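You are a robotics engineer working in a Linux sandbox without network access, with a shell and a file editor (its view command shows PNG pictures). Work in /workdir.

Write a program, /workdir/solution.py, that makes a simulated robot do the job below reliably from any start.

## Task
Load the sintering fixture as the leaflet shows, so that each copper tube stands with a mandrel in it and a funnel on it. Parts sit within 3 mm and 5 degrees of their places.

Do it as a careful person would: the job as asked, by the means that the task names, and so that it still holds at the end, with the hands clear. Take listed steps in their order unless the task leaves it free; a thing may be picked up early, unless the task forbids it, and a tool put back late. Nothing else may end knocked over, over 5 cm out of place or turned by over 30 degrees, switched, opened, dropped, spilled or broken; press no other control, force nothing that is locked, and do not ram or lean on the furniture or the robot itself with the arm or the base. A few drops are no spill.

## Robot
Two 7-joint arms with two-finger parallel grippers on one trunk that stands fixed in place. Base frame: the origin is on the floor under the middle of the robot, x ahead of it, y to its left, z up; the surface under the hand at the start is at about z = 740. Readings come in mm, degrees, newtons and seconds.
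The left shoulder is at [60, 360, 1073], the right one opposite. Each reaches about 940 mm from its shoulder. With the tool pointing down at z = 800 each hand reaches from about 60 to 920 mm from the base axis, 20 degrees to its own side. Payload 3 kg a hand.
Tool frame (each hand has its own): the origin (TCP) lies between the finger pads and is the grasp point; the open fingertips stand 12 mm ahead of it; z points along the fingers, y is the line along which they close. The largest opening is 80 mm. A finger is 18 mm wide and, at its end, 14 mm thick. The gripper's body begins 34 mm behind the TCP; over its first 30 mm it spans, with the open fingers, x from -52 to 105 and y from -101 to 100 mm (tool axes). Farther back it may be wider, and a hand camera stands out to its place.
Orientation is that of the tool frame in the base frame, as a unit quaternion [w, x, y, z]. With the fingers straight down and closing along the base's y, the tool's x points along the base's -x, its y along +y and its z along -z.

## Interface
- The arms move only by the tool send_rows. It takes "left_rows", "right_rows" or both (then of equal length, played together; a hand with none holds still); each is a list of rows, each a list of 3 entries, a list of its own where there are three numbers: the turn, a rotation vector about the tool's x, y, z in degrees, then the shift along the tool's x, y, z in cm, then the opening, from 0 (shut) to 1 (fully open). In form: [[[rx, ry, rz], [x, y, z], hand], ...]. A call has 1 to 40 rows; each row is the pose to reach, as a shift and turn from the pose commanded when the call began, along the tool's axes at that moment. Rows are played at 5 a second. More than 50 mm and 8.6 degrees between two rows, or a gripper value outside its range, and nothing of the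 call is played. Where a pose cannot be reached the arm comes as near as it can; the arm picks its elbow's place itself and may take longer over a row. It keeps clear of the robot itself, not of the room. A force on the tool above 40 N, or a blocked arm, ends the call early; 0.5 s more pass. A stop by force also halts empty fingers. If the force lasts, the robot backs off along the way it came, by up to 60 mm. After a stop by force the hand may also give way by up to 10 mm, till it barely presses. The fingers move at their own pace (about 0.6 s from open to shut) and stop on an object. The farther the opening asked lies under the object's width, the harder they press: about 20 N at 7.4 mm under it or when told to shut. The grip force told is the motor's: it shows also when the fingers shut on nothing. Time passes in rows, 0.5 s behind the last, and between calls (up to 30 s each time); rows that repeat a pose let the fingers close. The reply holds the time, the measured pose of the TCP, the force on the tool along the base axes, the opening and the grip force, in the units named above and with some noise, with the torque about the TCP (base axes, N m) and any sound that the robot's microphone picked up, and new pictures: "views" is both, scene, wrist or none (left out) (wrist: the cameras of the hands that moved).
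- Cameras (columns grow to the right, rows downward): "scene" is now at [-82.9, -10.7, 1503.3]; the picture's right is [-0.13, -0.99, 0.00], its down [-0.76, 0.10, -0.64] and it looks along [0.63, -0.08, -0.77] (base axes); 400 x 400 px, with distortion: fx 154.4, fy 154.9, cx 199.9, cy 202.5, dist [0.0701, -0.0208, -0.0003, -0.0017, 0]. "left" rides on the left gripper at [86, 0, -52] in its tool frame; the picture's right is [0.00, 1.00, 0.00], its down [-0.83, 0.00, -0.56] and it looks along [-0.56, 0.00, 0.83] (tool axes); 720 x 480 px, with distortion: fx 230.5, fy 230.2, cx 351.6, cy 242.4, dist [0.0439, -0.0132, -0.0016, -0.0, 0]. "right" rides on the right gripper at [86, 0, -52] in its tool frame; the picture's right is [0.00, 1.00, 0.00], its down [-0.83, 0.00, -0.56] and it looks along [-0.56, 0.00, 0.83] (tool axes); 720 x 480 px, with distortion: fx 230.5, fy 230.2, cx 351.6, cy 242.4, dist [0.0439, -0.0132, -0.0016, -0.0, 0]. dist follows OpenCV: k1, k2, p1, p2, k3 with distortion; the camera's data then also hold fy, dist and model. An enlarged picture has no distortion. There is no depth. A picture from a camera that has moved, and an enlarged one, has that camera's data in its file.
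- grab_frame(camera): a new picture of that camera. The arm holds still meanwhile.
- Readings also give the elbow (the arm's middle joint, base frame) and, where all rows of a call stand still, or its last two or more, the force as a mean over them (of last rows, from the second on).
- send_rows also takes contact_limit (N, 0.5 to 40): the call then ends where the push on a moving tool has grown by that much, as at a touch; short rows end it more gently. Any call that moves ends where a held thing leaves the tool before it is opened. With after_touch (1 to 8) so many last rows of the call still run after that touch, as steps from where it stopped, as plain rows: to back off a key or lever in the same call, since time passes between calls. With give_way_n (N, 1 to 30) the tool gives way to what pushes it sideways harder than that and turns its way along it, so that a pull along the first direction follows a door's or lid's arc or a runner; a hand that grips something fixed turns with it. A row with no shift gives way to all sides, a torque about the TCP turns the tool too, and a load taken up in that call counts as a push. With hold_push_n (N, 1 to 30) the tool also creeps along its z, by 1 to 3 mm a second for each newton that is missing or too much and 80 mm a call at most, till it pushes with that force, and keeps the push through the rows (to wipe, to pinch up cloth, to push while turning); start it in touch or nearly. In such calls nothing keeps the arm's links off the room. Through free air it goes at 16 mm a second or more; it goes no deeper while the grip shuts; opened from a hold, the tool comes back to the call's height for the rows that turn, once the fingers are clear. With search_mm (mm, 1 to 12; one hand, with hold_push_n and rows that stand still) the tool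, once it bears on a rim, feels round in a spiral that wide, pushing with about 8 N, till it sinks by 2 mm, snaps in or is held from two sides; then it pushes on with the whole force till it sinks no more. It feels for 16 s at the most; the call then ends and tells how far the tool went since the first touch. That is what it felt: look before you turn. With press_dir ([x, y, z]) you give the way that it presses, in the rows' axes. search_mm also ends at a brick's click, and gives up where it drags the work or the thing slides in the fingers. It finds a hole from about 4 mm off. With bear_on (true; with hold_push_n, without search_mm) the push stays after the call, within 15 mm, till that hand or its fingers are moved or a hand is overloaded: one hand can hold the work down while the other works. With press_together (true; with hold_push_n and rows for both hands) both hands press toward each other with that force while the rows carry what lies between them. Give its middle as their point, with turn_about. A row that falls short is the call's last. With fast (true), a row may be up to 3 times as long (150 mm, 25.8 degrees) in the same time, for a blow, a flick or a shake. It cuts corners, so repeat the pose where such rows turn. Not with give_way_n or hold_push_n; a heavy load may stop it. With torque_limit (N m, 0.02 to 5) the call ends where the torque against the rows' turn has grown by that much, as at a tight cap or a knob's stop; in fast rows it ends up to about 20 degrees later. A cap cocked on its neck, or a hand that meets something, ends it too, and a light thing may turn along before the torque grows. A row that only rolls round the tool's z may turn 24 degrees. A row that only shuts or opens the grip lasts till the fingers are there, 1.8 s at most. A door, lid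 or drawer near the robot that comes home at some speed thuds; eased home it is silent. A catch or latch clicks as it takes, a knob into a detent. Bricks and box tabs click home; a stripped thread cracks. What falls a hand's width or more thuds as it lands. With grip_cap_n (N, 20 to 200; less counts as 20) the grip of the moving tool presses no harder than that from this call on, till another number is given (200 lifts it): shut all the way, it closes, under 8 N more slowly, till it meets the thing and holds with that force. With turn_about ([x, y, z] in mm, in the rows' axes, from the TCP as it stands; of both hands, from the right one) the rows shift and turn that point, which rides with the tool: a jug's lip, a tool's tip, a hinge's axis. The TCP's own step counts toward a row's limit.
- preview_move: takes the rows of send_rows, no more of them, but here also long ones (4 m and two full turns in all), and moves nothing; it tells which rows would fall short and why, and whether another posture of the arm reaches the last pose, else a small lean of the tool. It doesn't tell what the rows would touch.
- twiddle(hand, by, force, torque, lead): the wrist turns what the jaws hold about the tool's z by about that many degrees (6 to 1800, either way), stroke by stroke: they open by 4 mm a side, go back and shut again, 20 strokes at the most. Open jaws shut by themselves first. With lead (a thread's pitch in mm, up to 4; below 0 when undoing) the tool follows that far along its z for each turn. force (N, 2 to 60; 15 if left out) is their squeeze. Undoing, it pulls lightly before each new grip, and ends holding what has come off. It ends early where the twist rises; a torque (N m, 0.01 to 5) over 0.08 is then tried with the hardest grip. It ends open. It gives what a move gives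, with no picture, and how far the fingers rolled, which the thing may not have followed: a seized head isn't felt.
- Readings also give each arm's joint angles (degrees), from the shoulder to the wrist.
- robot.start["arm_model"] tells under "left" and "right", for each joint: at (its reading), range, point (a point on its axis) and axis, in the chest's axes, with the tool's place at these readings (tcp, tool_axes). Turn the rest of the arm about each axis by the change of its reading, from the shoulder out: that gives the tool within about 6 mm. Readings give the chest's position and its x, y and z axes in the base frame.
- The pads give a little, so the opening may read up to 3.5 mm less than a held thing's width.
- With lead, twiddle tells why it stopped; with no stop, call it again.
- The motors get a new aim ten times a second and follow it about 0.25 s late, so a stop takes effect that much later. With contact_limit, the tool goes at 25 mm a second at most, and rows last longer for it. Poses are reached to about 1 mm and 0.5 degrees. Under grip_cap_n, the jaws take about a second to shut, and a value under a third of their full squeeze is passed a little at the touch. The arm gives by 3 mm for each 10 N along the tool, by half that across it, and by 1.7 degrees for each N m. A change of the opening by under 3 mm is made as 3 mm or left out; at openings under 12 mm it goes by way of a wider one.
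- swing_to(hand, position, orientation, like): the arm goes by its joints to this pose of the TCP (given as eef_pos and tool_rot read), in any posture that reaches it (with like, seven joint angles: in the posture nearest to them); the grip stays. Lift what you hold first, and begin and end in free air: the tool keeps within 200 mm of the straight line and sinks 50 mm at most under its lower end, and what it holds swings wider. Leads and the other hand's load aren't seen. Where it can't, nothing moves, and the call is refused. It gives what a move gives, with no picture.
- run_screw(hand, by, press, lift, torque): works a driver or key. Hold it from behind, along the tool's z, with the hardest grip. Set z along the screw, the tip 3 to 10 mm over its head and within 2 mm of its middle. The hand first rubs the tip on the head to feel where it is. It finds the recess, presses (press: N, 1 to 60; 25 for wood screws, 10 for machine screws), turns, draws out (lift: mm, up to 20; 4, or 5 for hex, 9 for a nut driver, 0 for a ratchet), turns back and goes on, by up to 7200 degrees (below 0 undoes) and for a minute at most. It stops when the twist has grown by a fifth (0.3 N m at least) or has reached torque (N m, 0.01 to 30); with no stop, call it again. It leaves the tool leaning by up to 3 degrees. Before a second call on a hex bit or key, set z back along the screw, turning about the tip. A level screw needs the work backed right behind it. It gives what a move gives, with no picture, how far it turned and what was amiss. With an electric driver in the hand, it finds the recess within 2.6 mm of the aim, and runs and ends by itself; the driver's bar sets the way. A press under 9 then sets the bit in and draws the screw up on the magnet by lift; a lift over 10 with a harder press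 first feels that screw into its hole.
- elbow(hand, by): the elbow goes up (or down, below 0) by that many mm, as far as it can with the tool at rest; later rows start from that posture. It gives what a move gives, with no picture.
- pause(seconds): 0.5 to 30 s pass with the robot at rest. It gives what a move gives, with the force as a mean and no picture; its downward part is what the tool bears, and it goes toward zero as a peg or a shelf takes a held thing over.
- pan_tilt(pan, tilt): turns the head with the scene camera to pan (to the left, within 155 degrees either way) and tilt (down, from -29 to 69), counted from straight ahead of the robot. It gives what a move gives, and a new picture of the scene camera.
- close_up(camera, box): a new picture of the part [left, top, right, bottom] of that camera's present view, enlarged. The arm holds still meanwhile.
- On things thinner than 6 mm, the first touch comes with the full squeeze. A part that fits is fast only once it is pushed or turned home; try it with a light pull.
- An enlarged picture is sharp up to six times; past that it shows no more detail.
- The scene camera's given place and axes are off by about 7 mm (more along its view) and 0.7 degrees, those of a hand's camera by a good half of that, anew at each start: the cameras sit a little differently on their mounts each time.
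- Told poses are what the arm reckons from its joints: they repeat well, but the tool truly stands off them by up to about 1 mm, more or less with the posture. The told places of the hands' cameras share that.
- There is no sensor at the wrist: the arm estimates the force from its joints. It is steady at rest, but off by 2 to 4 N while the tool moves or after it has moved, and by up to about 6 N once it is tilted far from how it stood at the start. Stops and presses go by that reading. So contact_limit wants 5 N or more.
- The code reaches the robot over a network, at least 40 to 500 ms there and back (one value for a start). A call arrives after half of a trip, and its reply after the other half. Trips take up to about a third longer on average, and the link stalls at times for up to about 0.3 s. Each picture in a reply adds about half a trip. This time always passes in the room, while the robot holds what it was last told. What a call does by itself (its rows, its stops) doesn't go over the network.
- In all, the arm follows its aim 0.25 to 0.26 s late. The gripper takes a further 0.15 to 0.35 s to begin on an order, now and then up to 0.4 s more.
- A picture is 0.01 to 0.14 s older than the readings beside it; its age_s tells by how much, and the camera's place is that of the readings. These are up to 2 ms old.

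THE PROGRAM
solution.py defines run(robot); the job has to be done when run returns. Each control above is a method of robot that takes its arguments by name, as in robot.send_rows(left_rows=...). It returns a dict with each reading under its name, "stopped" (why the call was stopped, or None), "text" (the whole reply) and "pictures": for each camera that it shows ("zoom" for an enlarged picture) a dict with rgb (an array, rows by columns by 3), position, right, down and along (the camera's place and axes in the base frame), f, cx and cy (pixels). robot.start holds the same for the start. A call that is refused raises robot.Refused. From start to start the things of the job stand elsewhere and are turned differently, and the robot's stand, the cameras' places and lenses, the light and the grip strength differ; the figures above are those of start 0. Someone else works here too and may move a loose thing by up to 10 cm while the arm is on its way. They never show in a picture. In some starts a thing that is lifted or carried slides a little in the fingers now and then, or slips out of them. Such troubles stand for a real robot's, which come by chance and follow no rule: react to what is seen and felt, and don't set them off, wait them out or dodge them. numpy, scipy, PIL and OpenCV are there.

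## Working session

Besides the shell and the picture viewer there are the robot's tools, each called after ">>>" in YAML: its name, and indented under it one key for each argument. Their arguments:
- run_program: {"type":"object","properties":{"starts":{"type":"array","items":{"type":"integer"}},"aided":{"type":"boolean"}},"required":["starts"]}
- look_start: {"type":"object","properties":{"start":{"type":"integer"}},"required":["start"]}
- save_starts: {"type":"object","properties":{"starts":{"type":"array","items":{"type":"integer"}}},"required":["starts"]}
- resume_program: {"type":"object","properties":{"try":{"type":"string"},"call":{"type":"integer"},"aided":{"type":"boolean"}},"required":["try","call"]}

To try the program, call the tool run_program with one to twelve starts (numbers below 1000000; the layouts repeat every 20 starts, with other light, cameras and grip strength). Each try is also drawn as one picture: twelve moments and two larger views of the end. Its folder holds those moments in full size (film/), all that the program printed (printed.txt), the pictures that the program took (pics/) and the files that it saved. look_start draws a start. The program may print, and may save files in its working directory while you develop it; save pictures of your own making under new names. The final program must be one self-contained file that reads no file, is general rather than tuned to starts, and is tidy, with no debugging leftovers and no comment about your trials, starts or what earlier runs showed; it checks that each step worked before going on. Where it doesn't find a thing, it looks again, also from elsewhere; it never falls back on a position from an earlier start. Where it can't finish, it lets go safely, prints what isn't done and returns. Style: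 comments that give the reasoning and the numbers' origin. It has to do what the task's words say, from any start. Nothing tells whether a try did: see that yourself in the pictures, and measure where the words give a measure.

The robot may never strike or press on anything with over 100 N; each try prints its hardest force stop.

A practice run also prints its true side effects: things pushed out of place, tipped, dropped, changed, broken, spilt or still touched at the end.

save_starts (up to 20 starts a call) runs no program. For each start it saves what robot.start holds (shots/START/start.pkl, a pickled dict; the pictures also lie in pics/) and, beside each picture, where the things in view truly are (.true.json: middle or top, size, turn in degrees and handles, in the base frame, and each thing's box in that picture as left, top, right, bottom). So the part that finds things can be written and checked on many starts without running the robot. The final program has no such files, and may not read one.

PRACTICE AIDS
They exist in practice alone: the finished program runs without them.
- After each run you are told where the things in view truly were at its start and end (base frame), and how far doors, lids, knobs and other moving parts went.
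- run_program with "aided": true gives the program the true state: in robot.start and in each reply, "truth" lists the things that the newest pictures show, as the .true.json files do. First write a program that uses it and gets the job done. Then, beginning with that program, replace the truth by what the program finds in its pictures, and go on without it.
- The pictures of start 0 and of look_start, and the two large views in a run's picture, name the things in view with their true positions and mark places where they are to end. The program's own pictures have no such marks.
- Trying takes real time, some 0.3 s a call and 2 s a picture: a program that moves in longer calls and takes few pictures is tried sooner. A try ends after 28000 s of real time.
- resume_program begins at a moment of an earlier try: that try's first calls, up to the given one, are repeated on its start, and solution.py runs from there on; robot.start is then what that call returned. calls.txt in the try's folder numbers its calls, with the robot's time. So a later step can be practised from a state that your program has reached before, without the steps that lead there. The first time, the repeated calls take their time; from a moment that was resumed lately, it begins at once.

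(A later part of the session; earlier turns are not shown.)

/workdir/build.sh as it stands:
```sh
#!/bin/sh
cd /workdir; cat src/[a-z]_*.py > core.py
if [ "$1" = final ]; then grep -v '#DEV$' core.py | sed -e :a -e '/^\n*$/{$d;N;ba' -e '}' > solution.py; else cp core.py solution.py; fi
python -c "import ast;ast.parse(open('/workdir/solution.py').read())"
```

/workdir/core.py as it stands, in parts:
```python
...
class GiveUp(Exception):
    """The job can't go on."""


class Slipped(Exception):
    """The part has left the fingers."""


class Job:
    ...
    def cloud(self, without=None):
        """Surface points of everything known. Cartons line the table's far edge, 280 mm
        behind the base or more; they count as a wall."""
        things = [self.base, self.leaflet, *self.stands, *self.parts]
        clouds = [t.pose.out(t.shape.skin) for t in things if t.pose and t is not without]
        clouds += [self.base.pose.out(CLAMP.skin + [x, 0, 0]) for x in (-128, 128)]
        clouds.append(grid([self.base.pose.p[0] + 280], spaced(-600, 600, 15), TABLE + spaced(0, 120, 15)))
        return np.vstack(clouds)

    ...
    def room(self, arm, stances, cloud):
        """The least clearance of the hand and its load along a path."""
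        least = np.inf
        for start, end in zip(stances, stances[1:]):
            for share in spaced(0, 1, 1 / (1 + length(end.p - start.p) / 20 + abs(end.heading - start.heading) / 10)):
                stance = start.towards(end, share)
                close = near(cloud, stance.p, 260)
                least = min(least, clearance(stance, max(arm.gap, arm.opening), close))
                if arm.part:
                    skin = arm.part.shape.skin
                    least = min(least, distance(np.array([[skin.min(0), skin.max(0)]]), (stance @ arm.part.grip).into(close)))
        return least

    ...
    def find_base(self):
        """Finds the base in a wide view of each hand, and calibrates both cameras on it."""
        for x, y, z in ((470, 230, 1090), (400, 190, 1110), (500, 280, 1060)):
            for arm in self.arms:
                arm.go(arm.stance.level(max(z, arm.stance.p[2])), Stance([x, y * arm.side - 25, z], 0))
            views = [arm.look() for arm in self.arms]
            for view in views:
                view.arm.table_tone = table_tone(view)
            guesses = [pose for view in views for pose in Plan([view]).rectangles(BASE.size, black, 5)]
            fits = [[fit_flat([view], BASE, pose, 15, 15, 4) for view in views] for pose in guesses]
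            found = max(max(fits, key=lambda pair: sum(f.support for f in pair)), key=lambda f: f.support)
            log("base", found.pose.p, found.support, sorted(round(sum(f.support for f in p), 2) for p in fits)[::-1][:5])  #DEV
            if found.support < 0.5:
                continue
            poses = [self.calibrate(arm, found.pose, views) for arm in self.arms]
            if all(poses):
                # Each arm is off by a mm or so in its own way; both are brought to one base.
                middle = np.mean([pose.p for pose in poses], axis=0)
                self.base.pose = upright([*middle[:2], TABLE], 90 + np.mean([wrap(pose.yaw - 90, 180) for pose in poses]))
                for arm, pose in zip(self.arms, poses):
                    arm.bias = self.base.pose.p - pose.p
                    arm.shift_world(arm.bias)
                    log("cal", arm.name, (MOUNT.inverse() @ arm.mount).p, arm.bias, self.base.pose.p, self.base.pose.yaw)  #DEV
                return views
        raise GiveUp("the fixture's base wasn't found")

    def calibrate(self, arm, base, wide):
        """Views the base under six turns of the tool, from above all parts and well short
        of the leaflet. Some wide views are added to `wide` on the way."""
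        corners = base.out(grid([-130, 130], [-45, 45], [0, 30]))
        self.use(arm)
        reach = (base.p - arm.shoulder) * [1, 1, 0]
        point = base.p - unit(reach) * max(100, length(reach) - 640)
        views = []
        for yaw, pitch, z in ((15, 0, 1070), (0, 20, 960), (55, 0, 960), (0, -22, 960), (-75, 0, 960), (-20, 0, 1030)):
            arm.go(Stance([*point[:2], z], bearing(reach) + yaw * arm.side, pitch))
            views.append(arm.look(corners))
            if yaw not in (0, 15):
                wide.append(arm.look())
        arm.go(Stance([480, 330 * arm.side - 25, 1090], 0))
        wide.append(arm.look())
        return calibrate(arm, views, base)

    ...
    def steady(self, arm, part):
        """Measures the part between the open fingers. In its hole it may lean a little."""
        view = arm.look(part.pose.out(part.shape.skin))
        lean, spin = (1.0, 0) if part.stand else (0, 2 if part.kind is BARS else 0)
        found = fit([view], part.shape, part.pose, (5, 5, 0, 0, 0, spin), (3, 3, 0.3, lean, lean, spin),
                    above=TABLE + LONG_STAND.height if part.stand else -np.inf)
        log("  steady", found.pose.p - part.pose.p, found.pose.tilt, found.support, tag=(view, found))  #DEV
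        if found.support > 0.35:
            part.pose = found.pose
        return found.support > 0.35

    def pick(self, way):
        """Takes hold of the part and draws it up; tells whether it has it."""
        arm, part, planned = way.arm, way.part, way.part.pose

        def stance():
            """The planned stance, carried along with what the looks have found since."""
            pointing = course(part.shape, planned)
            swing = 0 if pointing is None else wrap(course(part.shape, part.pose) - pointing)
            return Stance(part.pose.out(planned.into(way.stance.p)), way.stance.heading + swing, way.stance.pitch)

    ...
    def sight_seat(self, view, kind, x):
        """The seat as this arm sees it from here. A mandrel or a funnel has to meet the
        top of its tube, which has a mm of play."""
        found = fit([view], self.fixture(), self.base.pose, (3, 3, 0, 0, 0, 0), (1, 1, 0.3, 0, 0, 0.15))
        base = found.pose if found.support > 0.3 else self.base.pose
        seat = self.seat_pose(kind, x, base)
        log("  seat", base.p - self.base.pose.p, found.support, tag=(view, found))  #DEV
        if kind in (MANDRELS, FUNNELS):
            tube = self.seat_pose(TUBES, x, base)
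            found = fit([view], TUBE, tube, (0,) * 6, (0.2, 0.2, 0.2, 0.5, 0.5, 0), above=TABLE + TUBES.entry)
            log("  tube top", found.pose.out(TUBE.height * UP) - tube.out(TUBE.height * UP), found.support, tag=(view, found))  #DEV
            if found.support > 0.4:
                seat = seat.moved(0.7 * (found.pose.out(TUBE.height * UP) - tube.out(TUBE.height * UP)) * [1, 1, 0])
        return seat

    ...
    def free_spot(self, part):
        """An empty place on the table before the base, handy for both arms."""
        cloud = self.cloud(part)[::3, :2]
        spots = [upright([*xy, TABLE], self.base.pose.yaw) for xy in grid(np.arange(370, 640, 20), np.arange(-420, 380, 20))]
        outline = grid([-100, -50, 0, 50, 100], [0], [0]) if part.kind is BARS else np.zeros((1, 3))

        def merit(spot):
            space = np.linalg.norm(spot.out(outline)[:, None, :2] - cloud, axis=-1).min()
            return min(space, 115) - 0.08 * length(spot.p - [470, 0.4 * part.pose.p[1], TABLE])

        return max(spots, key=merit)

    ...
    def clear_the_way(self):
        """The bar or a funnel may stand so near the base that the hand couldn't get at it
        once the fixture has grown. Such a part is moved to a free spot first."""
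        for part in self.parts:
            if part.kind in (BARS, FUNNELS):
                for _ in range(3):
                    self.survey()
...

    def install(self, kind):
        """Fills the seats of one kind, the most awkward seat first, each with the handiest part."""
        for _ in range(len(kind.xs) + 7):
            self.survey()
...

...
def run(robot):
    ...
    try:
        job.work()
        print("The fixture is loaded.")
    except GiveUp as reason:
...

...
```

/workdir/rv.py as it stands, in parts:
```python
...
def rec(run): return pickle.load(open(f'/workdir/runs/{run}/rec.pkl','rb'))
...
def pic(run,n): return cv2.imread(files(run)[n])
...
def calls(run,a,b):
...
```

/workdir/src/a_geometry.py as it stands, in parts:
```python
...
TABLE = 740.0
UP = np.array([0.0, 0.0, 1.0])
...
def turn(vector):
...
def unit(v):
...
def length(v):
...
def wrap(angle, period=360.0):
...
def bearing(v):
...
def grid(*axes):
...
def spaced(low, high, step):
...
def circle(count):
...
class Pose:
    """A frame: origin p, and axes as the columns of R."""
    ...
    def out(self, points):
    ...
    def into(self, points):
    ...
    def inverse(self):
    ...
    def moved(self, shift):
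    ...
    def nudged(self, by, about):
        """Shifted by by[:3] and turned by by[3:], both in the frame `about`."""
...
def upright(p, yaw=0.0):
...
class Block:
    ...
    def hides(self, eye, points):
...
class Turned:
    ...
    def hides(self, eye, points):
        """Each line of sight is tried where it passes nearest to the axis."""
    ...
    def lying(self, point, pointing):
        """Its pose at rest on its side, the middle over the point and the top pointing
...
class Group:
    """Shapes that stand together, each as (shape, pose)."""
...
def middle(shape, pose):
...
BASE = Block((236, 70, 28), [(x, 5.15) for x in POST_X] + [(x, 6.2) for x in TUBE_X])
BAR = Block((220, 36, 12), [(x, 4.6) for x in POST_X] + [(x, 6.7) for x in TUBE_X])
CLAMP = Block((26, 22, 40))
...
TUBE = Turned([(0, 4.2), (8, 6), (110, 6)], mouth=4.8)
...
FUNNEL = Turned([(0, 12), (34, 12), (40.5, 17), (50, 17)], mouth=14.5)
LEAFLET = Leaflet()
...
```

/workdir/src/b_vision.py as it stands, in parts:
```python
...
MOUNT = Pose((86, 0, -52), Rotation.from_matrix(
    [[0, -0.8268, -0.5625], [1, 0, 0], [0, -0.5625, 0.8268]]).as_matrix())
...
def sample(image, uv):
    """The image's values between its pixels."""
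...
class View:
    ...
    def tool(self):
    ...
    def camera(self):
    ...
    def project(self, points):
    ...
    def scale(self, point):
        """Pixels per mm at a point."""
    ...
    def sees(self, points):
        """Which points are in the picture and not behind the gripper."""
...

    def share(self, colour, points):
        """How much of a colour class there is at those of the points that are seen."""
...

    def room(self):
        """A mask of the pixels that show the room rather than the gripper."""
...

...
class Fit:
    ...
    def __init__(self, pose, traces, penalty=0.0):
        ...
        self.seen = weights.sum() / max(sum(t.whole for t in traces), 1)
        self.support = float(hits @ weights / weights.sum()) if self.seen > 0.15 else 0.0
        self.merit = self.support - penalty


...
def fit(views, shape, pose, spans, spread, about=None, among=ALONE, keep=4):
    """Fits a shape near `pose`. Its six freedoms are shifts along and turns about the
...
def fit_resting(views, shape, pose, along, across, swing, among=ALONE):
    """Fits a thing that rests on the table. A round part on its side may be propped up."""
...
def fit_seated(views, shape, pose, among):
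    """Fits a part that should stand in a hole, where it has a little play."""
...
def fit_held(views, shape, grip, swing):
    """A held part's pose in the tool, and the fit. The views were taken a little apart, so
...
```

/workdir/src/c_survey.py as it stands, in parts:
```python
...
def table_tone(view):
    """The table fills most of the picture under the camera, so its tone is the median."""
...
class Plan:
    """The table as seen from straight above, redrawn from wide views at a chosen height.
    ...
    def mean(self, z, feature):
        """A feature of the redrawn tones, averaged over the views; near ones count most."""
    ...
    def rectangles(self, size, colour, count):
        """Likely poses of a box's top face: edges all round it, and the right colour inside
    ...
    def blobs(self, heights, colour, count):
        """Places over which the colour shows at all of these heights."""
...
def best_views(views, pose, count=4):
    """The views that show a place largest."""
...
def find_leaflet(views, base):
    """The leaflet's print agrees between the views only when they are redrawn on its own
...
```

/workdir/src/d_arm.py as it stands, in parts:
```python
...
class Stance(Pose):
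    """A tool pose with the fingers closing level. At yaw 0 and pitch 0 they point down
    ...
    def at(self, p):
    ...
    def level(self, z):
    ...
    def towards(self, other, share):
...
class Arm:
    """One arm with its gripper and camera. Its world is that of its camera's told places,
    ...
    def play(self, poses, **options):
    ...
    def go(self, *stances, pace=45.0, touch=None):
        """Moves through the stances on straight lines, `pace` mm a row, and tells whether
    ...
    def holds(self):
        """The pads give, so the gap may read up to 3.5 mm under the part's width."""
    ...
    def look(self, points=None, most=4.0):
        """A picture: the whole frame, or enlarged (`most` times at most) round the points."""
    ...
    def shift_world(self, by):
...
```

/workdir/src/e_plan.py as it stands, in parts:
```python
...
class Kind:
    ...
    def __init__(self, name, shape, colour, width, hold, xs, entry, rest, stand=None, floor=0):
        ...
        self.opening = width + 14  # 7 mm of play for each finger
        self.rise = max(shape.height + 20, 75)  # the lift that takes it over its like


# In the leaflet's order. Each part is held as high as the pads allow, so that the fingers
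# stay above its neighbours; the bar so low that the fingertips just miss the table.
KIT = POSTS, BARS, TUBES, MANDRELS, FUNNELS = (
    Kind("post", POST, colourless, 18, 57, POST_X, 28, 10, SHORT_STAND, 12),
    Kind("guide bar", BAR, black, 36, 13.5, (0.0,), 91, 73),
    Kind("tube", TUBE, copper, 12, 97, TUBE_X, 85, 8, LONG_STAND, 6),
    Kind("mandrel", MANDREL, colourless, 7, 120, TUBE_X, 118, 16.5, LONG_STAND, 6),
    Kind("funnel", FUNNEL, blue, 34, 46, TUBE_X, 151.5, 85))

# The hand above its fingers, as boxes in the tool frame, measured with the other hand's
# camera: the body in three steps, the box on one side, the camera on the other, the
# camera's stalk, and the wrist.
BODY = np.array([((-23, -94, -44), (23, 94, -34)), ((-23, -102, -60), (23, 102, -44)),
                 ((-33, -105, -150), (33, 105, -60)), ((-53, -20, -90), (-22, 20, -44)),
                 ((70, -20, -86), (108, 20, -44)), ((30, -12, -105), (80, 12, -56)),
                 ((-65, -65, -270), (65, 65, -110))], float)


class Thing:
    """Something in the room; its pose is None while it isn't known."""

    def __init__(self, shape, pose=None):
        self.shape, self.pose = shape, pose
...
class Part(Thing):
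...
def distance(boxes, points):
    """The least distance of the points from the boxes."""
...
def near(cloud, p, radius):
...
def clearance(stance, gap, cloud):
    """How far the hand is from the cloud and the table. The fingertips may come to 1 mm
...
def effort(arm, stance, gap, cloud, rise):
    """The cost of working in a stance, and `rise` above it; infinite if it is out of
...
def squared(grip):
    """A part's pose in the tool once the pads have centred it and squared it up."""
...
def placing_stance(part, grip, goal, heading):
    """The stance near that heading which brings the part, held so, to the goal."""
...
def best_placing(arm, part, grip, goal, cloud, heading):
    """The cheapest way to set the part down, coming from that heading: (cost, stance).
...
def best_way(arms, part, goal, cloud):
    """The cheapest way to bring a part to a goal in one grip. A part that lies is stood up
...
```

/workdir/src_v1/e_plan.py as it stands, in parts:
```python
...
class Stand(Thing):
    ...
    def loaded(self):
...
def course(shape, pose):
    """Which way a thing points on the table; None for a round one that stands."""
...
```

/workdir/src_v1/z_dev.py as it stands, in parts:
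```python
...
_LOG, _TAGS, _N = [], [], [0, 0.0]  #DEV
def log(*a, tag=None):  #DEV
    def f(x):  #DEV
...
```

```bash
cd /workdir && python - <<'E'
s=open('src/b_vision.py').read()
a=s.index("    def share(self"); b=s.index("    def room(self")
s=s[:a]+'''    def shows(self, colour, points, among):
        """How much of a colour class there is at each of the points that is in sight."""
        points = points[self.sees(points) & ~among.hides(self.camera.p, points)]
        return colour(sample(self.tones, self.project(points)) - self.arm.table_tone)

'''+s[b:]
s=s.replace("if self.seen > 0.15 else 0.0","if self.seen > 0.1 else 0.0")
open('src/b_vision.py','w').write(s)
s=open('src/e_plan.py').read()
s=s.replace('''        self.rise = max(shape.height + 20, 75)  # the lift that takes it over its like
''','''        self.rise = max(shape.height + 20, 75)  # the lift that takes it over its like

    def evidence(self, views, found, among):
        """How surely a fit shows a part of this kind: its support, less if the colour is wrong."""
        core = found.pose.out(self.shape.skin * [0.5, 0.5, 0.8] + 0.1 * self.shape.height * UP)
        tint = np.concatenate([view.shows(self.colour, core, among) for view in views])
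        return found.support * min(1, 0.3 + tint.sum() / max(len(tint), 1))

    def stands_at(self, views, pose, among):
        return self.evidence(views, fit_seated(views, self.shape, pose, among), among)

    def guesses(self, plan, fallen):
        """Poses that a loose part of this kind might have; on its side only if it has fallen."""
        shape = self.shape
        if shape is BAR:
            return plan.rectangles(BAR.size, black, 4)
        if shape is FUNNEL:
            sides = itertools.product(plan.blobs((8, 16, 24), blue, 6) if fallen else [], range(0, 360, 45))
            return [upright(p) for p in plan.blobs((12, 24, 36, 48), blue, 6)] + [shape.lying(*side) for side in sides]
        # From above a rod's thickest stretch is a narrow rectangle. It may lie on a block.
        stretch = np.ptp(shape.outside[shape.outside[:, 1] == shape.radius, 0])
        return [shape.lying(pose.p + z * UP, pose.yaw + flip) for z in ((0, 29) if fallen else ())
                for pose in plan.rectangles((stretch, 2 * shape.radius, z + shape.radius), self.colour, 4)
                for flip in (0, 180)]
''')
open('src/e_plan.py','w').write(s)
E
cat > src/f_job.py <<'E'

# ------------------------------------------------------------------ the job

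class GiveUp(Exception):
    """The job can't go on."""


class Slipped(Exception):
    """The part has left the fingers."""


class Bench:
    """What is known of the table, and how to learn it from views."""

    def __init__(self):
        self.base, self.leaflet = Thing(BASE), Thing(LEAFLET)
        self.stands = {kind: Thing(kind.stand) for kind in (TUBES, MANDRELS, POSTS)}
        self.parts = []      # those that rest at known places
        self.lost_at = None  # where something has just gone missing
        self.doubted = []    # places where a closer look found nothing

    def things(self, *without):
        return [t for t in (self.base, self.leaflet, *self.stands.values(), *self.parts) if t.pose and t not in without]

    def others(self, *without):
        return Group([(t.shape, t.pose) for t in self.things(*without)])

    def cloud(self, *without):
        """Surface points of everything known. Cartons line the table's far edge, 280 mm
        behind the base or more; they count as a wall."""
        clamps = [self.base.pose.out(CLAMP.skin + [x, 0, 0]) for x in (-128, 128)]
        wall = grid([self.base.pose.p[0] + 280], spaced(-600, 600, 15), TABLE + spaced(0, 120, 15))
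        return np.vstack([t.skin for t in self.things(*without)] + clamps + [wall])

    def loose(self, kind):
        return [p for p in self.parts if p.kind is kind and p.seat is None]

    def waiting(self, kind):
        return [p for p in self.loose(kind) if p.hole]

    def seated(self):
        return [p for p in self.parts if p.seat is not None]

    def empty_seats(self, kind):
        return [x for x in kind.xs if not any(p.kind is kind and p.seat == x for p in self.parts)]

    def missing(self, kind):
        return len(self.empty_seats(kind)) - len(self.loose(kind))

    def seat_pose(self, kind, x, base=None):
        return (base or self.base.pose) @ Pose((x, 0, kind.rest))

    def fixture(self):
        return Group([(BASE, Pose())] + [(p.shape, Pose((p.seat, 0, p.kind.rest))) for p in self.seated()])

    def filled_stand(self, kind):
        return Group([(kind.stand, Pose())] + [(p.shape, p.hole) for p in self.waiting(kind)])

    def place_stand(self, kind, pose):
        self.stands[kind].pose = pose
        for part in self.waiting(kind):
            if pose:
                part.pose = pose @ part.hole
            else:
                self.forget(part)

    def forget(self, part):
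        self.parts.remove(part)
        self.lost_at = middle(part.shape, part.pose)

    def free_spot(self, part):
        """An empty place on the table before the base, handy for both arms."""
        cloud = self.cloud(part)[::3, :2]
        spots = [upright([*xy, TABLE], self.base.pose.yaw) for xy in grid(np.arange(370, 640, 20), np.arange(-420, 380, 20))]
        outline = grid([-1, -0.5, 0, 0.5, 1], [0], [0]) * (100 if part.kind is BARS else part.shape.height / 3)

        def merit(spot):
            space = np.linalg.norm(spot.out(outline)[:, None, :2] - cloud, axis=-1).min()
            return min(space, 115) - 0.08 * length(spot.p - [470, 0.4 * part.pose.p[1], TABLE])

        return max(spots, key=merit)

    # The limits below lie between the supports of true fits, 0.4 to 0.9 by how near the
    # view is, and the 0.1 to 0.25 that an outline gets from clutter by chance.

    def find_stand(self, kind, plan):
        """Finds a kind's stand and which of its holes are filled. Two stands look alike, so
        it has to hold what is expected, but for one part that may have fallen."""
        stand, best = self.stands[kind], 0.45
        among = self.others(stand, *self.waiting(kind))
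        expected = self.missing(kind) + len(self.waiting(kind))
        for guess in plan.rectangles(kind.stand.size, steel, 6) + [stand.pose] * bool(stand.pose):
            views = best_views(plan.views, guess)
            found = fit_resting(views, kind.stand, guess, 8, 8, 5, among)
            around = Group(among.members + [(kind.stand, found.pose)])
            signs = np.array([kind.stands_at(views, found.pose @ hole, around) for hole in kind.holes])
            log("  stand?", kind.name, found.pose.p, found.support, signs * 100)  #DEV
            if found.support > 0.3 and (signs > 0.3).sum() >= expected - 1 and found.support + signs.mean() > best:
                best, stand.pose = found.support + signs.mean(), found.pose
                self.parts = [p for p in self.parts if p not in self.waiting(kind)]
                self.parts += [Part(kind, found.pose @ hole, hole) for hole, sign in zip(kind.holes, signs) if sign > 0.3]
        log("stand", kind.name, best, stand.pose and stand.pose.p, len(self.waiting(kind)))  #DEV

    def find_loose(self, kind, plan, fallen):
        """Finds parts that are in no stand: in a seat, if one has fallen, or on the table."""
        for x in self.empty_seats(kind) if fallen else []:
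            seat = self.seat_pose(kind, x)
            if self.missing(kind) > 0 and kind.stands_at(best_views(plan.views, seat), seat, self.others()) > 0.45:
                self.parts.append(Part(kind, seat, seat=x))

        def vacant(pose):
            point = middle(kind.shape, pose)
            return not self.others().hides(point + 3 * UP, point[None])[0]

        options, among = [], self.others()
        for guess in filter(vacant, kind.guesses(plan, fallen) if self.missing(kind) > 0 else []):
            views = best_views(plan.views, guess)
            found = fit_resting(views, kind.shape, guess, 10, 8, 5 if kind is not FUNNELS else 25, among)
            doubts = sum(length(place - middle(kind.shape, found.pose)) < 25 for place in self.doubted)
            options.append((kind.evidence(views, found, among) - 0.15 * doubts, found.pose))
            log("  loose?", kind.name, middle(kind.shape, found.pose), found.pose.tilt, course(kind.shape, found.pose), found.support, options[-1][0], tag=(views[0], found))  #DEV
        for evidence, pose in sorted(options, key=lambda option: -option[0]):
            if self.missing(kind) > 0 and evidence > (0.45 if kind.colour is colourless else 0.25) and vacant(pose):
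                self.parts.append(Part(kind, pose))
                log("found", kind.name, middle(kind.shape, pose), pose.tilt, evidence)  #DEV

    def find(self, views, fallen):
        """Looks in wide views for whatever isn't known."""
        plan = Plan(views)
        if not self.leaflet.pose:
            found = find_leaflet(views, self.base.pose)
            log("leaflet", found.pose.p, found.pose.yaw, found.support)  #DEV
            self.leaflet.pose = found.pose if found.support > 0.4 else None
        for kind in (TUBES, MANDRELS, POSTS, BARS, FUNNELS):
            if kind.stand and self.missing(kind) > 0:
                self.find_stand(kind, plan)
            if self.missing(kind) > 0:
                self.find_loose(kind, plan, fallen)

    def complete(self):
        return bool(self.leaflet.pose) and all(self.missing(kind) <= 0 for kind in KIT)

    def unchanged(self, view):
        """Forgets the loose things that a wide view shows to be gone; tells if there are none."""

        def gone(shape, pose, *members):
            found = fit([view], shape, pose, (0,) * 6, (2, 2, 0.5, 0, 0, 1), among=self.others(*members))
            if found.seen > 0.6 and view.scale(pose.p) > 0.6: log("  still?", pose.p, found.seen, view.scale(pose.p), found.support)  #DEV
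            return found.seen > 0.6 and view.scale(pose.p) > 0.6 and found.support < 0.25

        for kind, stand in self.stands.items():
            if self.waiting(kind) and gone(self.filled_stand(kind), stand.pose, stand, *self.waiting(kind)):
                self.place_stand(kind, None)
        for part in self.loose(BARS) + self.loose(FUNNELS):
            if gone(part.shape, part.pose, part):
                self.forget(part)
        return self.lost_at is None


class Job(Bench):
    TOUCH = 7.0   # over the 2 to 4 N by which a moving arm misjudges its force
    HIGH = 930.0  # here the fingertips pass 35 mm over the mandrels, the tallest parts

    def __init__(self, robot):
        super().__init__()
        self.arms = [Arm(robot, "left"), Arm(robot, "right")]
        self.busy = None  # the arm that is over the table; the other is parked

    # ---- moving

    def park(self, arm):
        place = Stance([340, 500 * arm.side, 1090], 0)
        if length(arm.stance.p - place.p) > 5:
            arm.go(arm.stance.level(max(arm.stance.p[2], 1040)), place)

    def use(self, arm):
        self.busy = arm
        for other in self.arms:
            if other is not arm:
                self.park(other)

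    def room(self, arm, stances, cloud):
        """The least clearance of the hand and its load along a path."""
        least = np.inf
        for start, end in zip(stances, stances[1:]):
            angle = abs(end.heading - start.heading) + abs(end.pitch - start.pitch)
            for share in spaced(0, 1, 1 / (1 + length(end.p - start.p) / 20 + angle / 10)):
                stance = start.towards(end, share)
                close = near(cloud, stance.p, 260)
                least = min(least, clearance(stance, max(arm.gap, arm.opening), close))
                if arm.part:
                    skin, load = arm.part.shape.skin, stance @ arm.part.grip
                    for sag in (0, 15):  # a load can slide down in the fingers unnoticed
                        least = min(least, distance(np.array([[skin.min(0), skin.max(0)]]), load.into(close + sag * UP)))
        return least

    def travel(self, arm, goal):
        """Up, across and down; no higher than leaves 20 mm all round."""
        start, cloud, paths = arm.stance, self.cloud(), []
        lowest = max(start.p[2], goal.p[2])
        for z, detour in grid(np.arange(lowest, max(lowest + 1, 1110), 12), [0, 130]):
            path = [start.level(z), start.towards(goal, 0.5).level(z).moved([-detour, 0, 0]), goal.level(z)]
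            if not detour or z > lowest + 70:
                paths.append((self.room(arm, path, cloud[cloud[:, 2] > z - 220]), path))
                if paths[-1][0] > 20:
                    break
        path = max(paths, key=lambda option: option[0])[1]
        if not self.move(arm, *path, goal, pace=35 if arm.part else 45):
            raise GiveUp("something unseen is in the hand's way")

    def move(self, arm, *stances, **how):
        arrived = arm.go(*stances, **how)
        if arm.part and not arm.holds():
            raise Slipped
        return arrived

    def look_over(self, point, height, swing, box=None):
        """A view down on a place, or from as near it as a hand can come."""
        cloud, options = near(self.cloud(), point, 600), []
        for arm, back, up in itertools.product(self.arms, (0, 60, 120, 200, 300), (0, 60)):
            reach = unit((point - arm.shoulder) * [1, 1, 0])
            stance = Stance([*(point - back * reach)[:2], height + up], bearing(reach) + swing)
            options.append((effort(arm, stance, 80, cloud, 0) + (back + up) / 100 + (arm is not self.busy), arm, stance))
        cost, arm, stance = min(options, key=lambda option: option[0])
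        if cost < np.inf:
            self.use(arm)
            self.travel(arm, stance)
        return self.busy.look(box, most=3)

    # ---- finding things

    def find_base(self):
        """Finds the base in a wide view of each hand, and calibrates both cameras on it."""
        for x, y, z in ((470, 230, 1090), (400, 190, 1110), (500, 280, 1060)):
            for arm in self.arms:
                arm.go(arm.stance.level(max(z, arm.stance.p[2])), Stance([x, y * arm.side - 25, z], 0))
            views = [arm.look() for arm in self.arms]
            for view in views:
                view.arm.table_tone = table_tone(view)
            guesses = [pose for view in views for pose in Plan([view]).rectangles(BASE.size, black, 5)]
            fits = [[fit_resting([view], BASE, pose, 15, 15, 4) for view in views] for pose in guesses]
            found = max(max(fits, key=lambda pair: sum(f.support for f in pair)), key=lambda f: f.support)
            log("base", found.pose.p, found.support, sorted(round(sum(f.support for f in p), 2) for p in fits)[::-1][:5])  #DEV
            if found.support < 0.5:
                continue
            poses = [self.calibrate(arm, found.pose, views) for arm in self.arms]
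            if all(poses):
                # Each arm is off by a mm or so in its own way; both are brought to one base.
                centre = np.mean([pose.p for pose in poses], axis=0)
                self.base.pose = upright([*centre[:2], TABLE], 90 + np.mean([wrap(pose.yaw - 90, 180) for pose in poses]))
                for arm, pose in zip(self.arms, poses):
                    arm.bias = self.base.pose.p - pose.p
                    arm.shift_world(arm.bias)
                    log("cal", arm.name, (MOUNT.inverse() @ arm.mount).p, arm.bias, self.base.pose.p, self.base.pose.yaw)  #DEV
                return views
        raise GiveUp("the fixture's base wasn't found")

    def calibrate(self, arm, base, wide):
        """Views the base under six turns of the tool, from above all parts and well short
        of the leaflet. Some wide views are added to `wide` on the way."""
        corners = base.out(grid([-130, 130], [-45, 45], [0, 30]))
        self.use(arm)
        reach = (base.p - arm.shoulder) * [1, 1, 0]
        point = base.p - unit(reach) * max(100, length(reach) - 640)
        views = []
        for yaw, pitch, z in ((15, 0, 1070), (0, 20, 960), (55, 0, 960), (0, -22, 960), (-75, 0, 960), (-20, 0, 1030)):
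            arm.go(Stance([*point[:2], z], bearing(reach) + yaw * arm.side, pitch))
            views.append(arm.look(corners))
            if yaw not in (0, 15):
                wide.append(arm.look())
        arm.go(Stance([480, 330 * arm.side - 25, 1090], 0))
        wide.append(arm.look())
        return calibrate(arm, views, base)

    def survey(self, fallen=True):
        """Searches for what is missing: close round the place where it was lost, then more
        widely, then over the whole table from above the leaflet's height."""
        rounds = [(grid([470, 700], [-380, -20, 340], [TABLE]), 1060), (grid([420, 620], [-450, -200, 120, 350], [TABLE]), 1060)]
        if self.lost_at is not None:
            rounds = [(self.lost_at + 60 * circle(3), self.HIGH), (self.lost_at + 190 * circle(4), self.HIGH + 60)] + rounds
        self.lost_at = None
        for places, height in rounds:
            if not self.complete():
                places = sorted(places, key=lambda place: place[1])
                self.find([self.look_over(place, height, 25 * (k % 3 - 1)) for k, place in enumerate(places)], fallen)

    # ---- picking

    def sight(self, arm, part):
        """Measures a part from just above it; forgets its place if it isn't there."""
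        kind = part.kind
        if part.hole:
            members = self.stands[kind], *self.waiting(kind)
            view = arm.look(np.vstack([thing.skin for thing in members]))
            found = fit_resting([view], self.filled_stand(kind), members[0].pose, 12, 12, 5, self.others(*members))
            log("  stand", found.pose.p - members[0].pose.p, found.support, tag=(view, found))  #DEV
            self.place_stand(kind, found.pose if found.support > 0.4 else None)
            if part in self.parts: log("  sight", kind.stands_at([view], part.pose, self.others(part)))  #DEV
            if part in self.parts and kind.stands_at([view], part.pose, self.others(part)) < 0.3:
                self.forget(part)
        else:
            view, among, poses = arm.look(part.skin, most=2.5), self.others(part), [part.pose]
            if part.pose.tilt > 20:  # which end is which shows only from near
                poses.append(part.pose.nudged(np.array([0, 0, 0, 0, 0, 180]), upright(middle(part.shape, part.pose))))
            found = max((fit_resting([view], part.shape, pose, 15, 15, 6, among) for pose in poses), key=lambda f: f.merit)
            log("  sight", found.pose.p - part.pose.p, found.pose.tilt, found.support, kind.evidence([view], found, among), tag=(view, found))  #DEV
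            if kind.evidence([view], found, among) > 0.42:
                part.pose = found.pose
            else:
                self.doubted.append(middle(part.shape, part.pose))
                self.forget(part)
        return part in self.parts

    def steady(self, arm, part):
        """Measures the part between the open fingers. In its hole it may lean a little."""
        view, among = arm.look(part.skin), self.others(part)
        if part.hole:
            found = fit([view], part.shape, part.pose, (5, 5, 0, 0, 0, 0), (3, 3, 0.3, 1, 1, 0), among=among)
        else:
            found = fit_resting([view], part.shape, part.pose, 4, 4, 2, among)
        log("  steady", found.pose.p - part.pose.p, found.pose.tilt, found.support, tag=(view, found))  #DEV
        if found.support > 0.35:
            part.pose = found.pose
        return found.support > 0.35

    def pick(self, way):
        """Takes hold of the part and draws it up; tells whether it has it."""
        arm, part, planned = way.arm, way.part, way.part.pose

        def stance():
            """The planned stance, carried along with what the looks have found since."""
            pointing = course(part.shape, planned)
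            swing = 0 if pointing is None else wrap(course(part.shape, part.pose) - pointing)
            held_at = [pose.out(part.kind.hold * UP) for pose in (planned, part.pose)]
            shift = held_at[1] + turn([0, 0, swing]) @ (way.stance.p - held_at[0]) - way.stance.p
            return Stance(way.stance.p + shift * [1, 1, way.stance.p[2] > TABLE + 20], way.stance.heading + swing, way.stance.pitch)

        log("pick", part.kind.name, arm.name, way.cost, way.stance.p, way.stance.heading, way.stance.pitch, way.opening)  #DEV
        self.use(arm)
        arm.opening = way.opening
        above = part.skin[:, 2].max() + 45
        self.travel(arm, way.stance.level(max(above, self.HIGH)))
        if not self.unchanged(arm.look()):
            return False
        arm.go(way.stance.level(above))
        if not self.sight(arm, part) or length(stance().p - way.stance.p) > 6:
            return False
        arm.go(stance().level(above - 25))
        if any(arm.go(stance(), pace=4, touch=self.TOUCH) for _ in range(2)) and self.steady(arm, part):
            if length(stance().p - arm.tool.p) > 1.5:
                arm.go(stance(), pace=2.5, touch=self.TOUCH)
            arm.grip(0)
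            arm.part, part.grip = part, squared(arm.tool.inverse() @ part.pose)
            log("  grip", arm.gap, part.grip.p, arm.force)  #DEV
            if arm.holds():
                self.parts.remove(part)
                self.move(arm, arm.stance.moved(45 * UP), pace=12)  # slowly out of the 24 mm deep hole
                return True
        arm.failed.append(way.stance)
        self.release(arm, way.opening, above)
        return False

    def release(self, arm, opening, height):
        arm.part = None
        arm.grip(opening)
        arm.go(arm.stance.level(max(height, arm.stance.p[2])), pace=20)

    # ---- placing

    def sight_seat(self, views, kind, x, load):
        """The seat as this arm sees it from here, or None. A mandrel or a funnel has to
        meet the top of its tube, which has a mm of play."""
        found = fit(views, self.fixture(), self.base.pose, (0,) * 6, (1, 1, 0.3, 0, 0, 0.15), among=load)
        log("  seat", found.pose.p - self.base.pose.p, found.support, tag=(views[-1], found))  #DEV
        if found.support < 0.3:
            return None
        seat = self.seat_pose(kind, x, found.pose)
        if kind in (MANDRELS, FUNNELS):
            tube = self.seat_pose(TUBES, x, found.pose)
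            among = self.others(*(p for p in self.seated() if p.kind is TUBES and p.seat == x))
            found = fit(views, TUBE, tube, (0,) * 6, (0.2, 0.2, 0.2, 0.5, 0.5, 0), among=Group(among.members + load.members))
            lean = found.pose.out(TUBE.height * UP) - tube.out(TUBE.height * UP)
            log("  tube top", lean, found.support, tag=(views[-1], found))  #DEV
            if found.support > 0.4:
                seat = seat.moved(0.7 * lean * [1, 1, 0])
        return seat

    def lower(self, arm, stance, drop):
        """Lowers the load till it touches, and tells how far short of the stance that was.
        The arm stops a quarter of a second late, so it creeps. A stop where there is
        nothing to touch may be its own error: then it goes on once more."""
        self.move(arm, stance.moved((drop + 30) * UP), stance.moved((drop + 7) * UP))
        short = np.inf
        for _ in range(3):
            self.move(arm, stance.moved(-7 * UP), pace=2.5, touch=self.TOUCH)
            before, short = short, arm.tool.p[2] - stance.p[2]
            log("  down", short, arm.tool.p - stance.p, arm.force)  #DEV
            if short < 2.5 or abs(short - drop) < 4 or before - short < 1.5:
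                break
        return short

    def put(self, arm, goal, x, swing):
        """Brings the load to rest in its seat at `x`, or else on the table; tells whether
        it is there. `swing` is how far it may have turned in the fingers."""
        part, kind = arm.part, arm.part.kind
        drop = 0 if x is None else kind.entry - kind.rest
        cost, stance = best_placing(arm, part, part.grip, goal, self.cloud(), arm.stance.heading)
        log(" put", x, cost, stance.heading, stance.pitch)  #DEV
        if cost == np.inf:
            return False
        # Two looks, both higher than a load can slide. The bar hides the fixture from the
        # camera, so that is looked at from beside it.
        hover, views = stance.moved([-65 if kind is BARS and drop else 0, 0, drop]), []
        for height in (55, 30):
            self.travel(arm, hover.moved(height * UP))
            load = (arm.tool @ part.grip).out(part.shape.skin)
            views.append(arm.look(np.vstack([load, load - 25 * UP, goal.out(grid([-55, 55], [-35, 35], [drop]))])))
        grip, found = fit_held(views, part.shape, part.grip, swing)
        if found.support > 0.4:
            part.grip = grip
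            if x is not None:
                goal = self.sight_seat(views, kind, x, Group([(part.shape, view.tool @ grip) for view in views]))
            if goal:
                stance = placing_stance(part, grip, goal, stance.heading)
                # Under 8 mm short it is well into its hole, and slides the rest by itself.
                if -5 < self.lower(arm, stance, drop) < 8:
                    return True
                self.move(arm, stance.at(arm.stance.p).level(stance.p[2] + drop + 30), pace=8)
        arm.failed.append(stance)
        return False

    def check(self, part):
        """Looks whether a part sits in its seat, if in doubt from more sides. One that is
        stuck too high counts as loose again; one that isn't there as lost."""
        views, among = [], self.others(part)
        for swing in (None, -35, 35):
            views.append(self.busy.look(part.skin, most=3) if swing is None
                         else self.look_over(part.pose.p - [50, 0, 0], self.HIGH, swing, part.skin))
            found = fit(views, part.shape, part.pose, (2, 2, 12, 0, 0, 0), (1, 1, 6, 0.8, 0.8, 0.5), among=among)
            there = part.kind.evidence(views, found, among) > 0.4
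            log("  check", found.pose.p - part.pose.p, found.pose.tilt, found.support, part.kind.evidence(views, found, among), tag=(views[-1], found))  #DEV
            if there and length(middle(part.shape, found.pose) - middle(part.shape, part.pose)) < 3 and found.pose.tilt < 5:
                return
        part.seat = None
        if there:
            part.pose = found.pose
        else:
            self.forget(part)

    # ---- the steps

    def carry(self, way, goal, x=None):
        """One go at bringing a part to its seat at `x`, or to a place on the table. If it
        won't go in, it is put back where it came from, to be gripped afresh."""
        arm, part, kind = way.arm, way.part, way.part.kind
        try:
            if not self.pick(way):
                return
            if any(self.put(arm, goal, x, swing) for swing in (8, 20, 35)):
                part = Part(kind, goal, seat=x)
            else:
                back = placing_stance(part, part.grip, part.pose, way.stance.heading)
                self.travel(arm, back.moved(55 * UP))
                self.lower(arm, back, 25)
        except Slipped:
            place = (arm.tool @ part.grip).p
            log("SLIPPED", arm.tool.p, arm.tool.p - way.stance.p, arm.gap, [l for l in arm.said.split("\n") if "sound" in l or "heard" in l or "thud" in l])  #DEV
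            if x is None or length((place - goal.p)[:2]) > 5:
                self.release(arm, kind.opening, self.HIGH)
                self.lost_at = place
                return
            part = Part(kind, goal, seat=x)
        self.parts.append(part)
        self.release(arm, kind.opening, part.skin[:, 2].max() + 40)
        if part.seat is not None:
            self.check(part)

    def shift(self, part, limit=np.inf):
        """Moves a part that is hard to get at to a free spot, if that costs less than the
        limit. One that lies is turned sideways, where the hand can lean over it."""
        spot = self.free_spot(part)
        goals = [spot] if part.pose.tilt < 20 else [part.shape.lying(spot.p, pointing) for pointing in (90, -90)]
        way, goal = min(((best_way(self.arms, part, g, self.cloud(part)), g) for g in goals), key=lambda option: option[0])
        log("shift", part.kind.name, way.cost, limit, goal.p)  #DEV
        if way.cost < limit:
            self.carry(way, goal)
        return way.cost < limit

    def clear_the_way(self, kind):
        """The bar or a funnel may stand so near the base that the hand couldn't get at it
        once the fixture has grown. Such a part is moved first."""
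        grown = [self.seat_pose(k, x).out(k.shape.skin) for k in KIT[:KIT.index(kind)] for x in k.xs]
        for _ in range(len(kind.xs) + 3):
            if self.lost_at is not None:
                self.survey()
            close = [part for part in self.loose(kind) if length(part.pose.p - self.base.pose.p) < 230]
            later = [best_way(self.arms, p, self.seat_pose(kind, 0), np.vstack([self.cloud(p), *grown])).cost for p in close]
            if not any(cost > 3 and self.shift(part, cost - 1) for part, cost in zip(close, later)):
                return

    def install(self, kind):
        """Fills the seats of one kind, the most awkward seat first, each with the handiest
        part, or with the part that is stuck in it."""
        for _ in range(len(kind.xs) + 8):
            if not self.empty_seats(kind):
                return
            if self.lost_at is not None or not self.loose(kind):
                self.survey()
            if self.empty_seats(kind) and not self.loose(kind):
                raise GiveUp(f"a {kind.name} can't be found")
            ways = []
            for x in self.empty_seats(kind):
                seat = self.seat_pose(kind, x)
                stuck = [p for p in self.loose(kind) if length((p.pose.p - seat.p)[:2]) < 8]
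                way = min(best_way(self.arms, p, seat, self.cloud(p)) for p in stuck or self.loose(kind))
                ways += [(way, seat, x)] * bool(way.part)
            if ways:
                self.carry(*max(ways, key=lambda option: option[0]))
            elif self.empty_seats(kind) and not any(self.shift(p) for p in self.loose(kind) if not p.hole):
                raise GiveUp(f"the hand can't get at a {kind.name}")
        if self.empty_seats(kind):
            raise GiveUp(f"a {kind.name} won't go into its place")

    def inspect(self):
        """A last look, from before the fixture, at whether every part is still in it."""
        box = np.vstack([part.skin for part in self.seated()])
        views = [self.look_over(self.base.pose.p + [-110, y, 0], self.HIGH, 0, box) for y in (-50, 50)]
        for part in self.seated():
            log("  last", part.kind.name, part.kind.stands_at(views, part.pose, self.others(part)))  #DEV
            if part.kind.stands_at(views, part.pose, self.others(part)) < 0.25:
                raise GiveUp(f"a {part.kind.name} no longer looks seated")

    def work(self):
        self.find(self.find_base(), fallen=False)
        self.survey(fallen=False)
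        if not all(thing.pose for thing in (self.leaflet, *self.stands.values())):
            raise GiveUp("the leaflet or a stand wasn't found, so the hands can't go down safely")
        for kind in (BARS, FUNNELS):
            self.clear_the_way(kind)
        for kind in KIT:
            self.install(kind)
        self.inspect()

    def withdraw(self):
        """Sets down what a hand still holds, on whatever is under it, and parks both."""
        for arm in self.arms:
            if arm.part:
                arm.go(arm.stance.level(TABLE + 15), pace=4, touch=self.TOUCH)
                self.release(arm, arm.part.kind.opening, self.HIGH)
            self.park(arm)


def run(robot):
    job = Job(robot)
    try:
        job.work()
        print("The fixture is loaded.")
    except (GiveUp, robot.Refused) as reason:
        undone = [f"{len(job.empty_seats(kind))} x {kind.name}" for kind in KIT if job.empty_seats(kind)]
        print(f"Not finished: {reason}. Not put in: {', '.join(undone) or 'nothing'}.")
    job.withdraw()
E
cat > replay.py <<'E'
"""Replays a recording against the current code, as long as the calls agree in kind."""
import rv,sys,time,core,numpy as np
class End(Exception): pass
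class Robot:
    Refused=KeyError
    def __init__(s,run,upto): s.run=run; s.start,s.calls,_=rv.rec(run); s.i=0; s.upto=upto
    def __getattr__(s,name):
        def call(**k):
            if s.i>=min(s.upto,len(s.calls)) or s.calls[s.i][0]!=name: raise End
            r=s.calls[s.i][2]; s.i+=1; core._N[0]=s.i
            return {**r,'pictures':{c:{**p,'n':s.i,'rgb':rv.pic(s.run,s.i)[:,:,::-1].copy()} for c,p in r['pictures'].items()}}
        return call
def job(run,upto=999):
    core._LOG.clear(); core._TAGS.clear(); j=core.Job(Robot(run,upto))
    try: j.work()
    except End: pass
    except core.GiveUp as e: print(e)
    return j
if __name__=='__main__':
    import resource
    for run in sys.argv[2:]:
        t=time.time(); job(run,int(sys.argv[1])); print(run,round(time.time()-t),'s',resource.getrusage(0).ru_maxrss//1024,'MB'); print('\n'.join(core._LOG))
E
sh build.sh && python replay.py 40 011_start3 2>&1 | cut -c1-140
```

```text
011_start3 35 s 288 MB
  4     0 base [667.7 -53.2 740.0] 0.73 [1.42, 1.42, 1.13, 1.13, 1.02]
 40     0 cal left [1.0 -4.6 -3.4] [-0.2 -0.9 -0.0] [661.1 -49.9 740.0] 89.90
 40     0 cal right [3.0 0.0 1.3] [0.2 0.9 -0.2] [661.1 -49.9 740.0] 89.90
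 40     0 leaflet [822.4 74.5 740.0] -87.00 0.63
 40     0   stand? tube [563.4 -251.3 739.8] 0.71 [6.9 6.5 5.8]
 40     0   stand? tube [701.0 232.9 739.7] 0.70 [39.7 40.4 39.4]
 40     0   stand? tube [685.7 207.1 739.7] 0.48 [11.8 28.7 30.6]
 40     0   stand? tube [565.8 -230.8 740.1] 0.51 [8.9 6.9 5.5]
 40     0   stand? tube [502.1 124.9 740.1] 0.44 [6.6 5.6 4.0]
 40     0   stand? tube [499.6 109.7 740.0] 0.41 [3.7 5.6 3.1]
 40     0 stand tube 1.10 [701.0 232.9 739.7] 3
 40     0   stand? mandrel [563.4 -251.3 739.8] 0.71 [65.4 58.9 59.1]
 40     0   stand? mandrel [701.0 233.0 739.7] 0.75 [13.7 14.2 14.4]
 40     0   stand? mandrel [685.7 207.2 739.7] 0.51 [18.7 20.7 17.4]
 40     0   stand? mandrel [565.8 -230.8 740.1] 0.51 [38.6 27.1 21.5]
 40     0   stand? mandrel [502.1 124.9 740.1] 0.44 [17.0 10.8 14.2]
 40     0   stand? mandrel [499.6 109.7 740.0] 0.41 [15.8 19.2 15.6]
 40     0 stand mandrel 1.32 [563.4 -251.3 739.8] 3
 40     0   stand? post [502.9 131.3 739.7] 0.67 [57.3 51.6]
 40     0   stand? post [566.1 -228.9 740.1] 0.65 [21.8 20.3]
 40     0   stand? post [560.5 -273.7 739.8] 0.59 [20.9 17.3]
 40     0   stand? post [689.8 214.0 739.7] 0.66 [28.4 29.9]
 40     0   stand? post [674.7 188.0 739.8] 0.50 [14.9 24.3]
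 40     0   stand? post [568.4 -208.9 740.0] 0.43 [17.1 17.5]
 40     0 stand post 1.21 [502.9 131.3 739.7] 2
 40     0   loose? guide bar [758.3 1.2 745.4] 0.00 89.73 0.80 0.80
 40     0   loose? guide bar [758.3 23.5 745.5] 0.00 89.69 0.53 0.53
 40     0   loose? guide bar [757.9 -46.7 745.6] 0.00 89.68 0.54 0.54
 40     0   loose? guide bar [917.4 -552.9 746.0] 0.00 89.64 0.27 0.27
 40     0 found guide bar [758.3 1.2 745.4] 0.00 0.80
 40     0   loose? funnel [609.7 53.3 765.2] 0.00 None 0.60 0.60
 40     0   loose? funnel [561.1 -48.9 765.2] 0.00 None 0.45 0.45
 40     0   loose? funnel [619.3 -406.7 764.9] 0.00 None 0.45 0.45
 40     0 found funnel [609.7 53.3 765.2] 0.00 0.60
 40     0 found funnel [561.1 -48.9 765.2] 0.00 0.45
 40     0 found funnel [619.3 -406.7 764.9] 0.00 0.45
 40     0 shift guide bar inf inf [370.0 -80.0 740.0]
 40     0 pick post right 0.19 [499.3 109.6 808.7] 45.00 0.00 32.00
```

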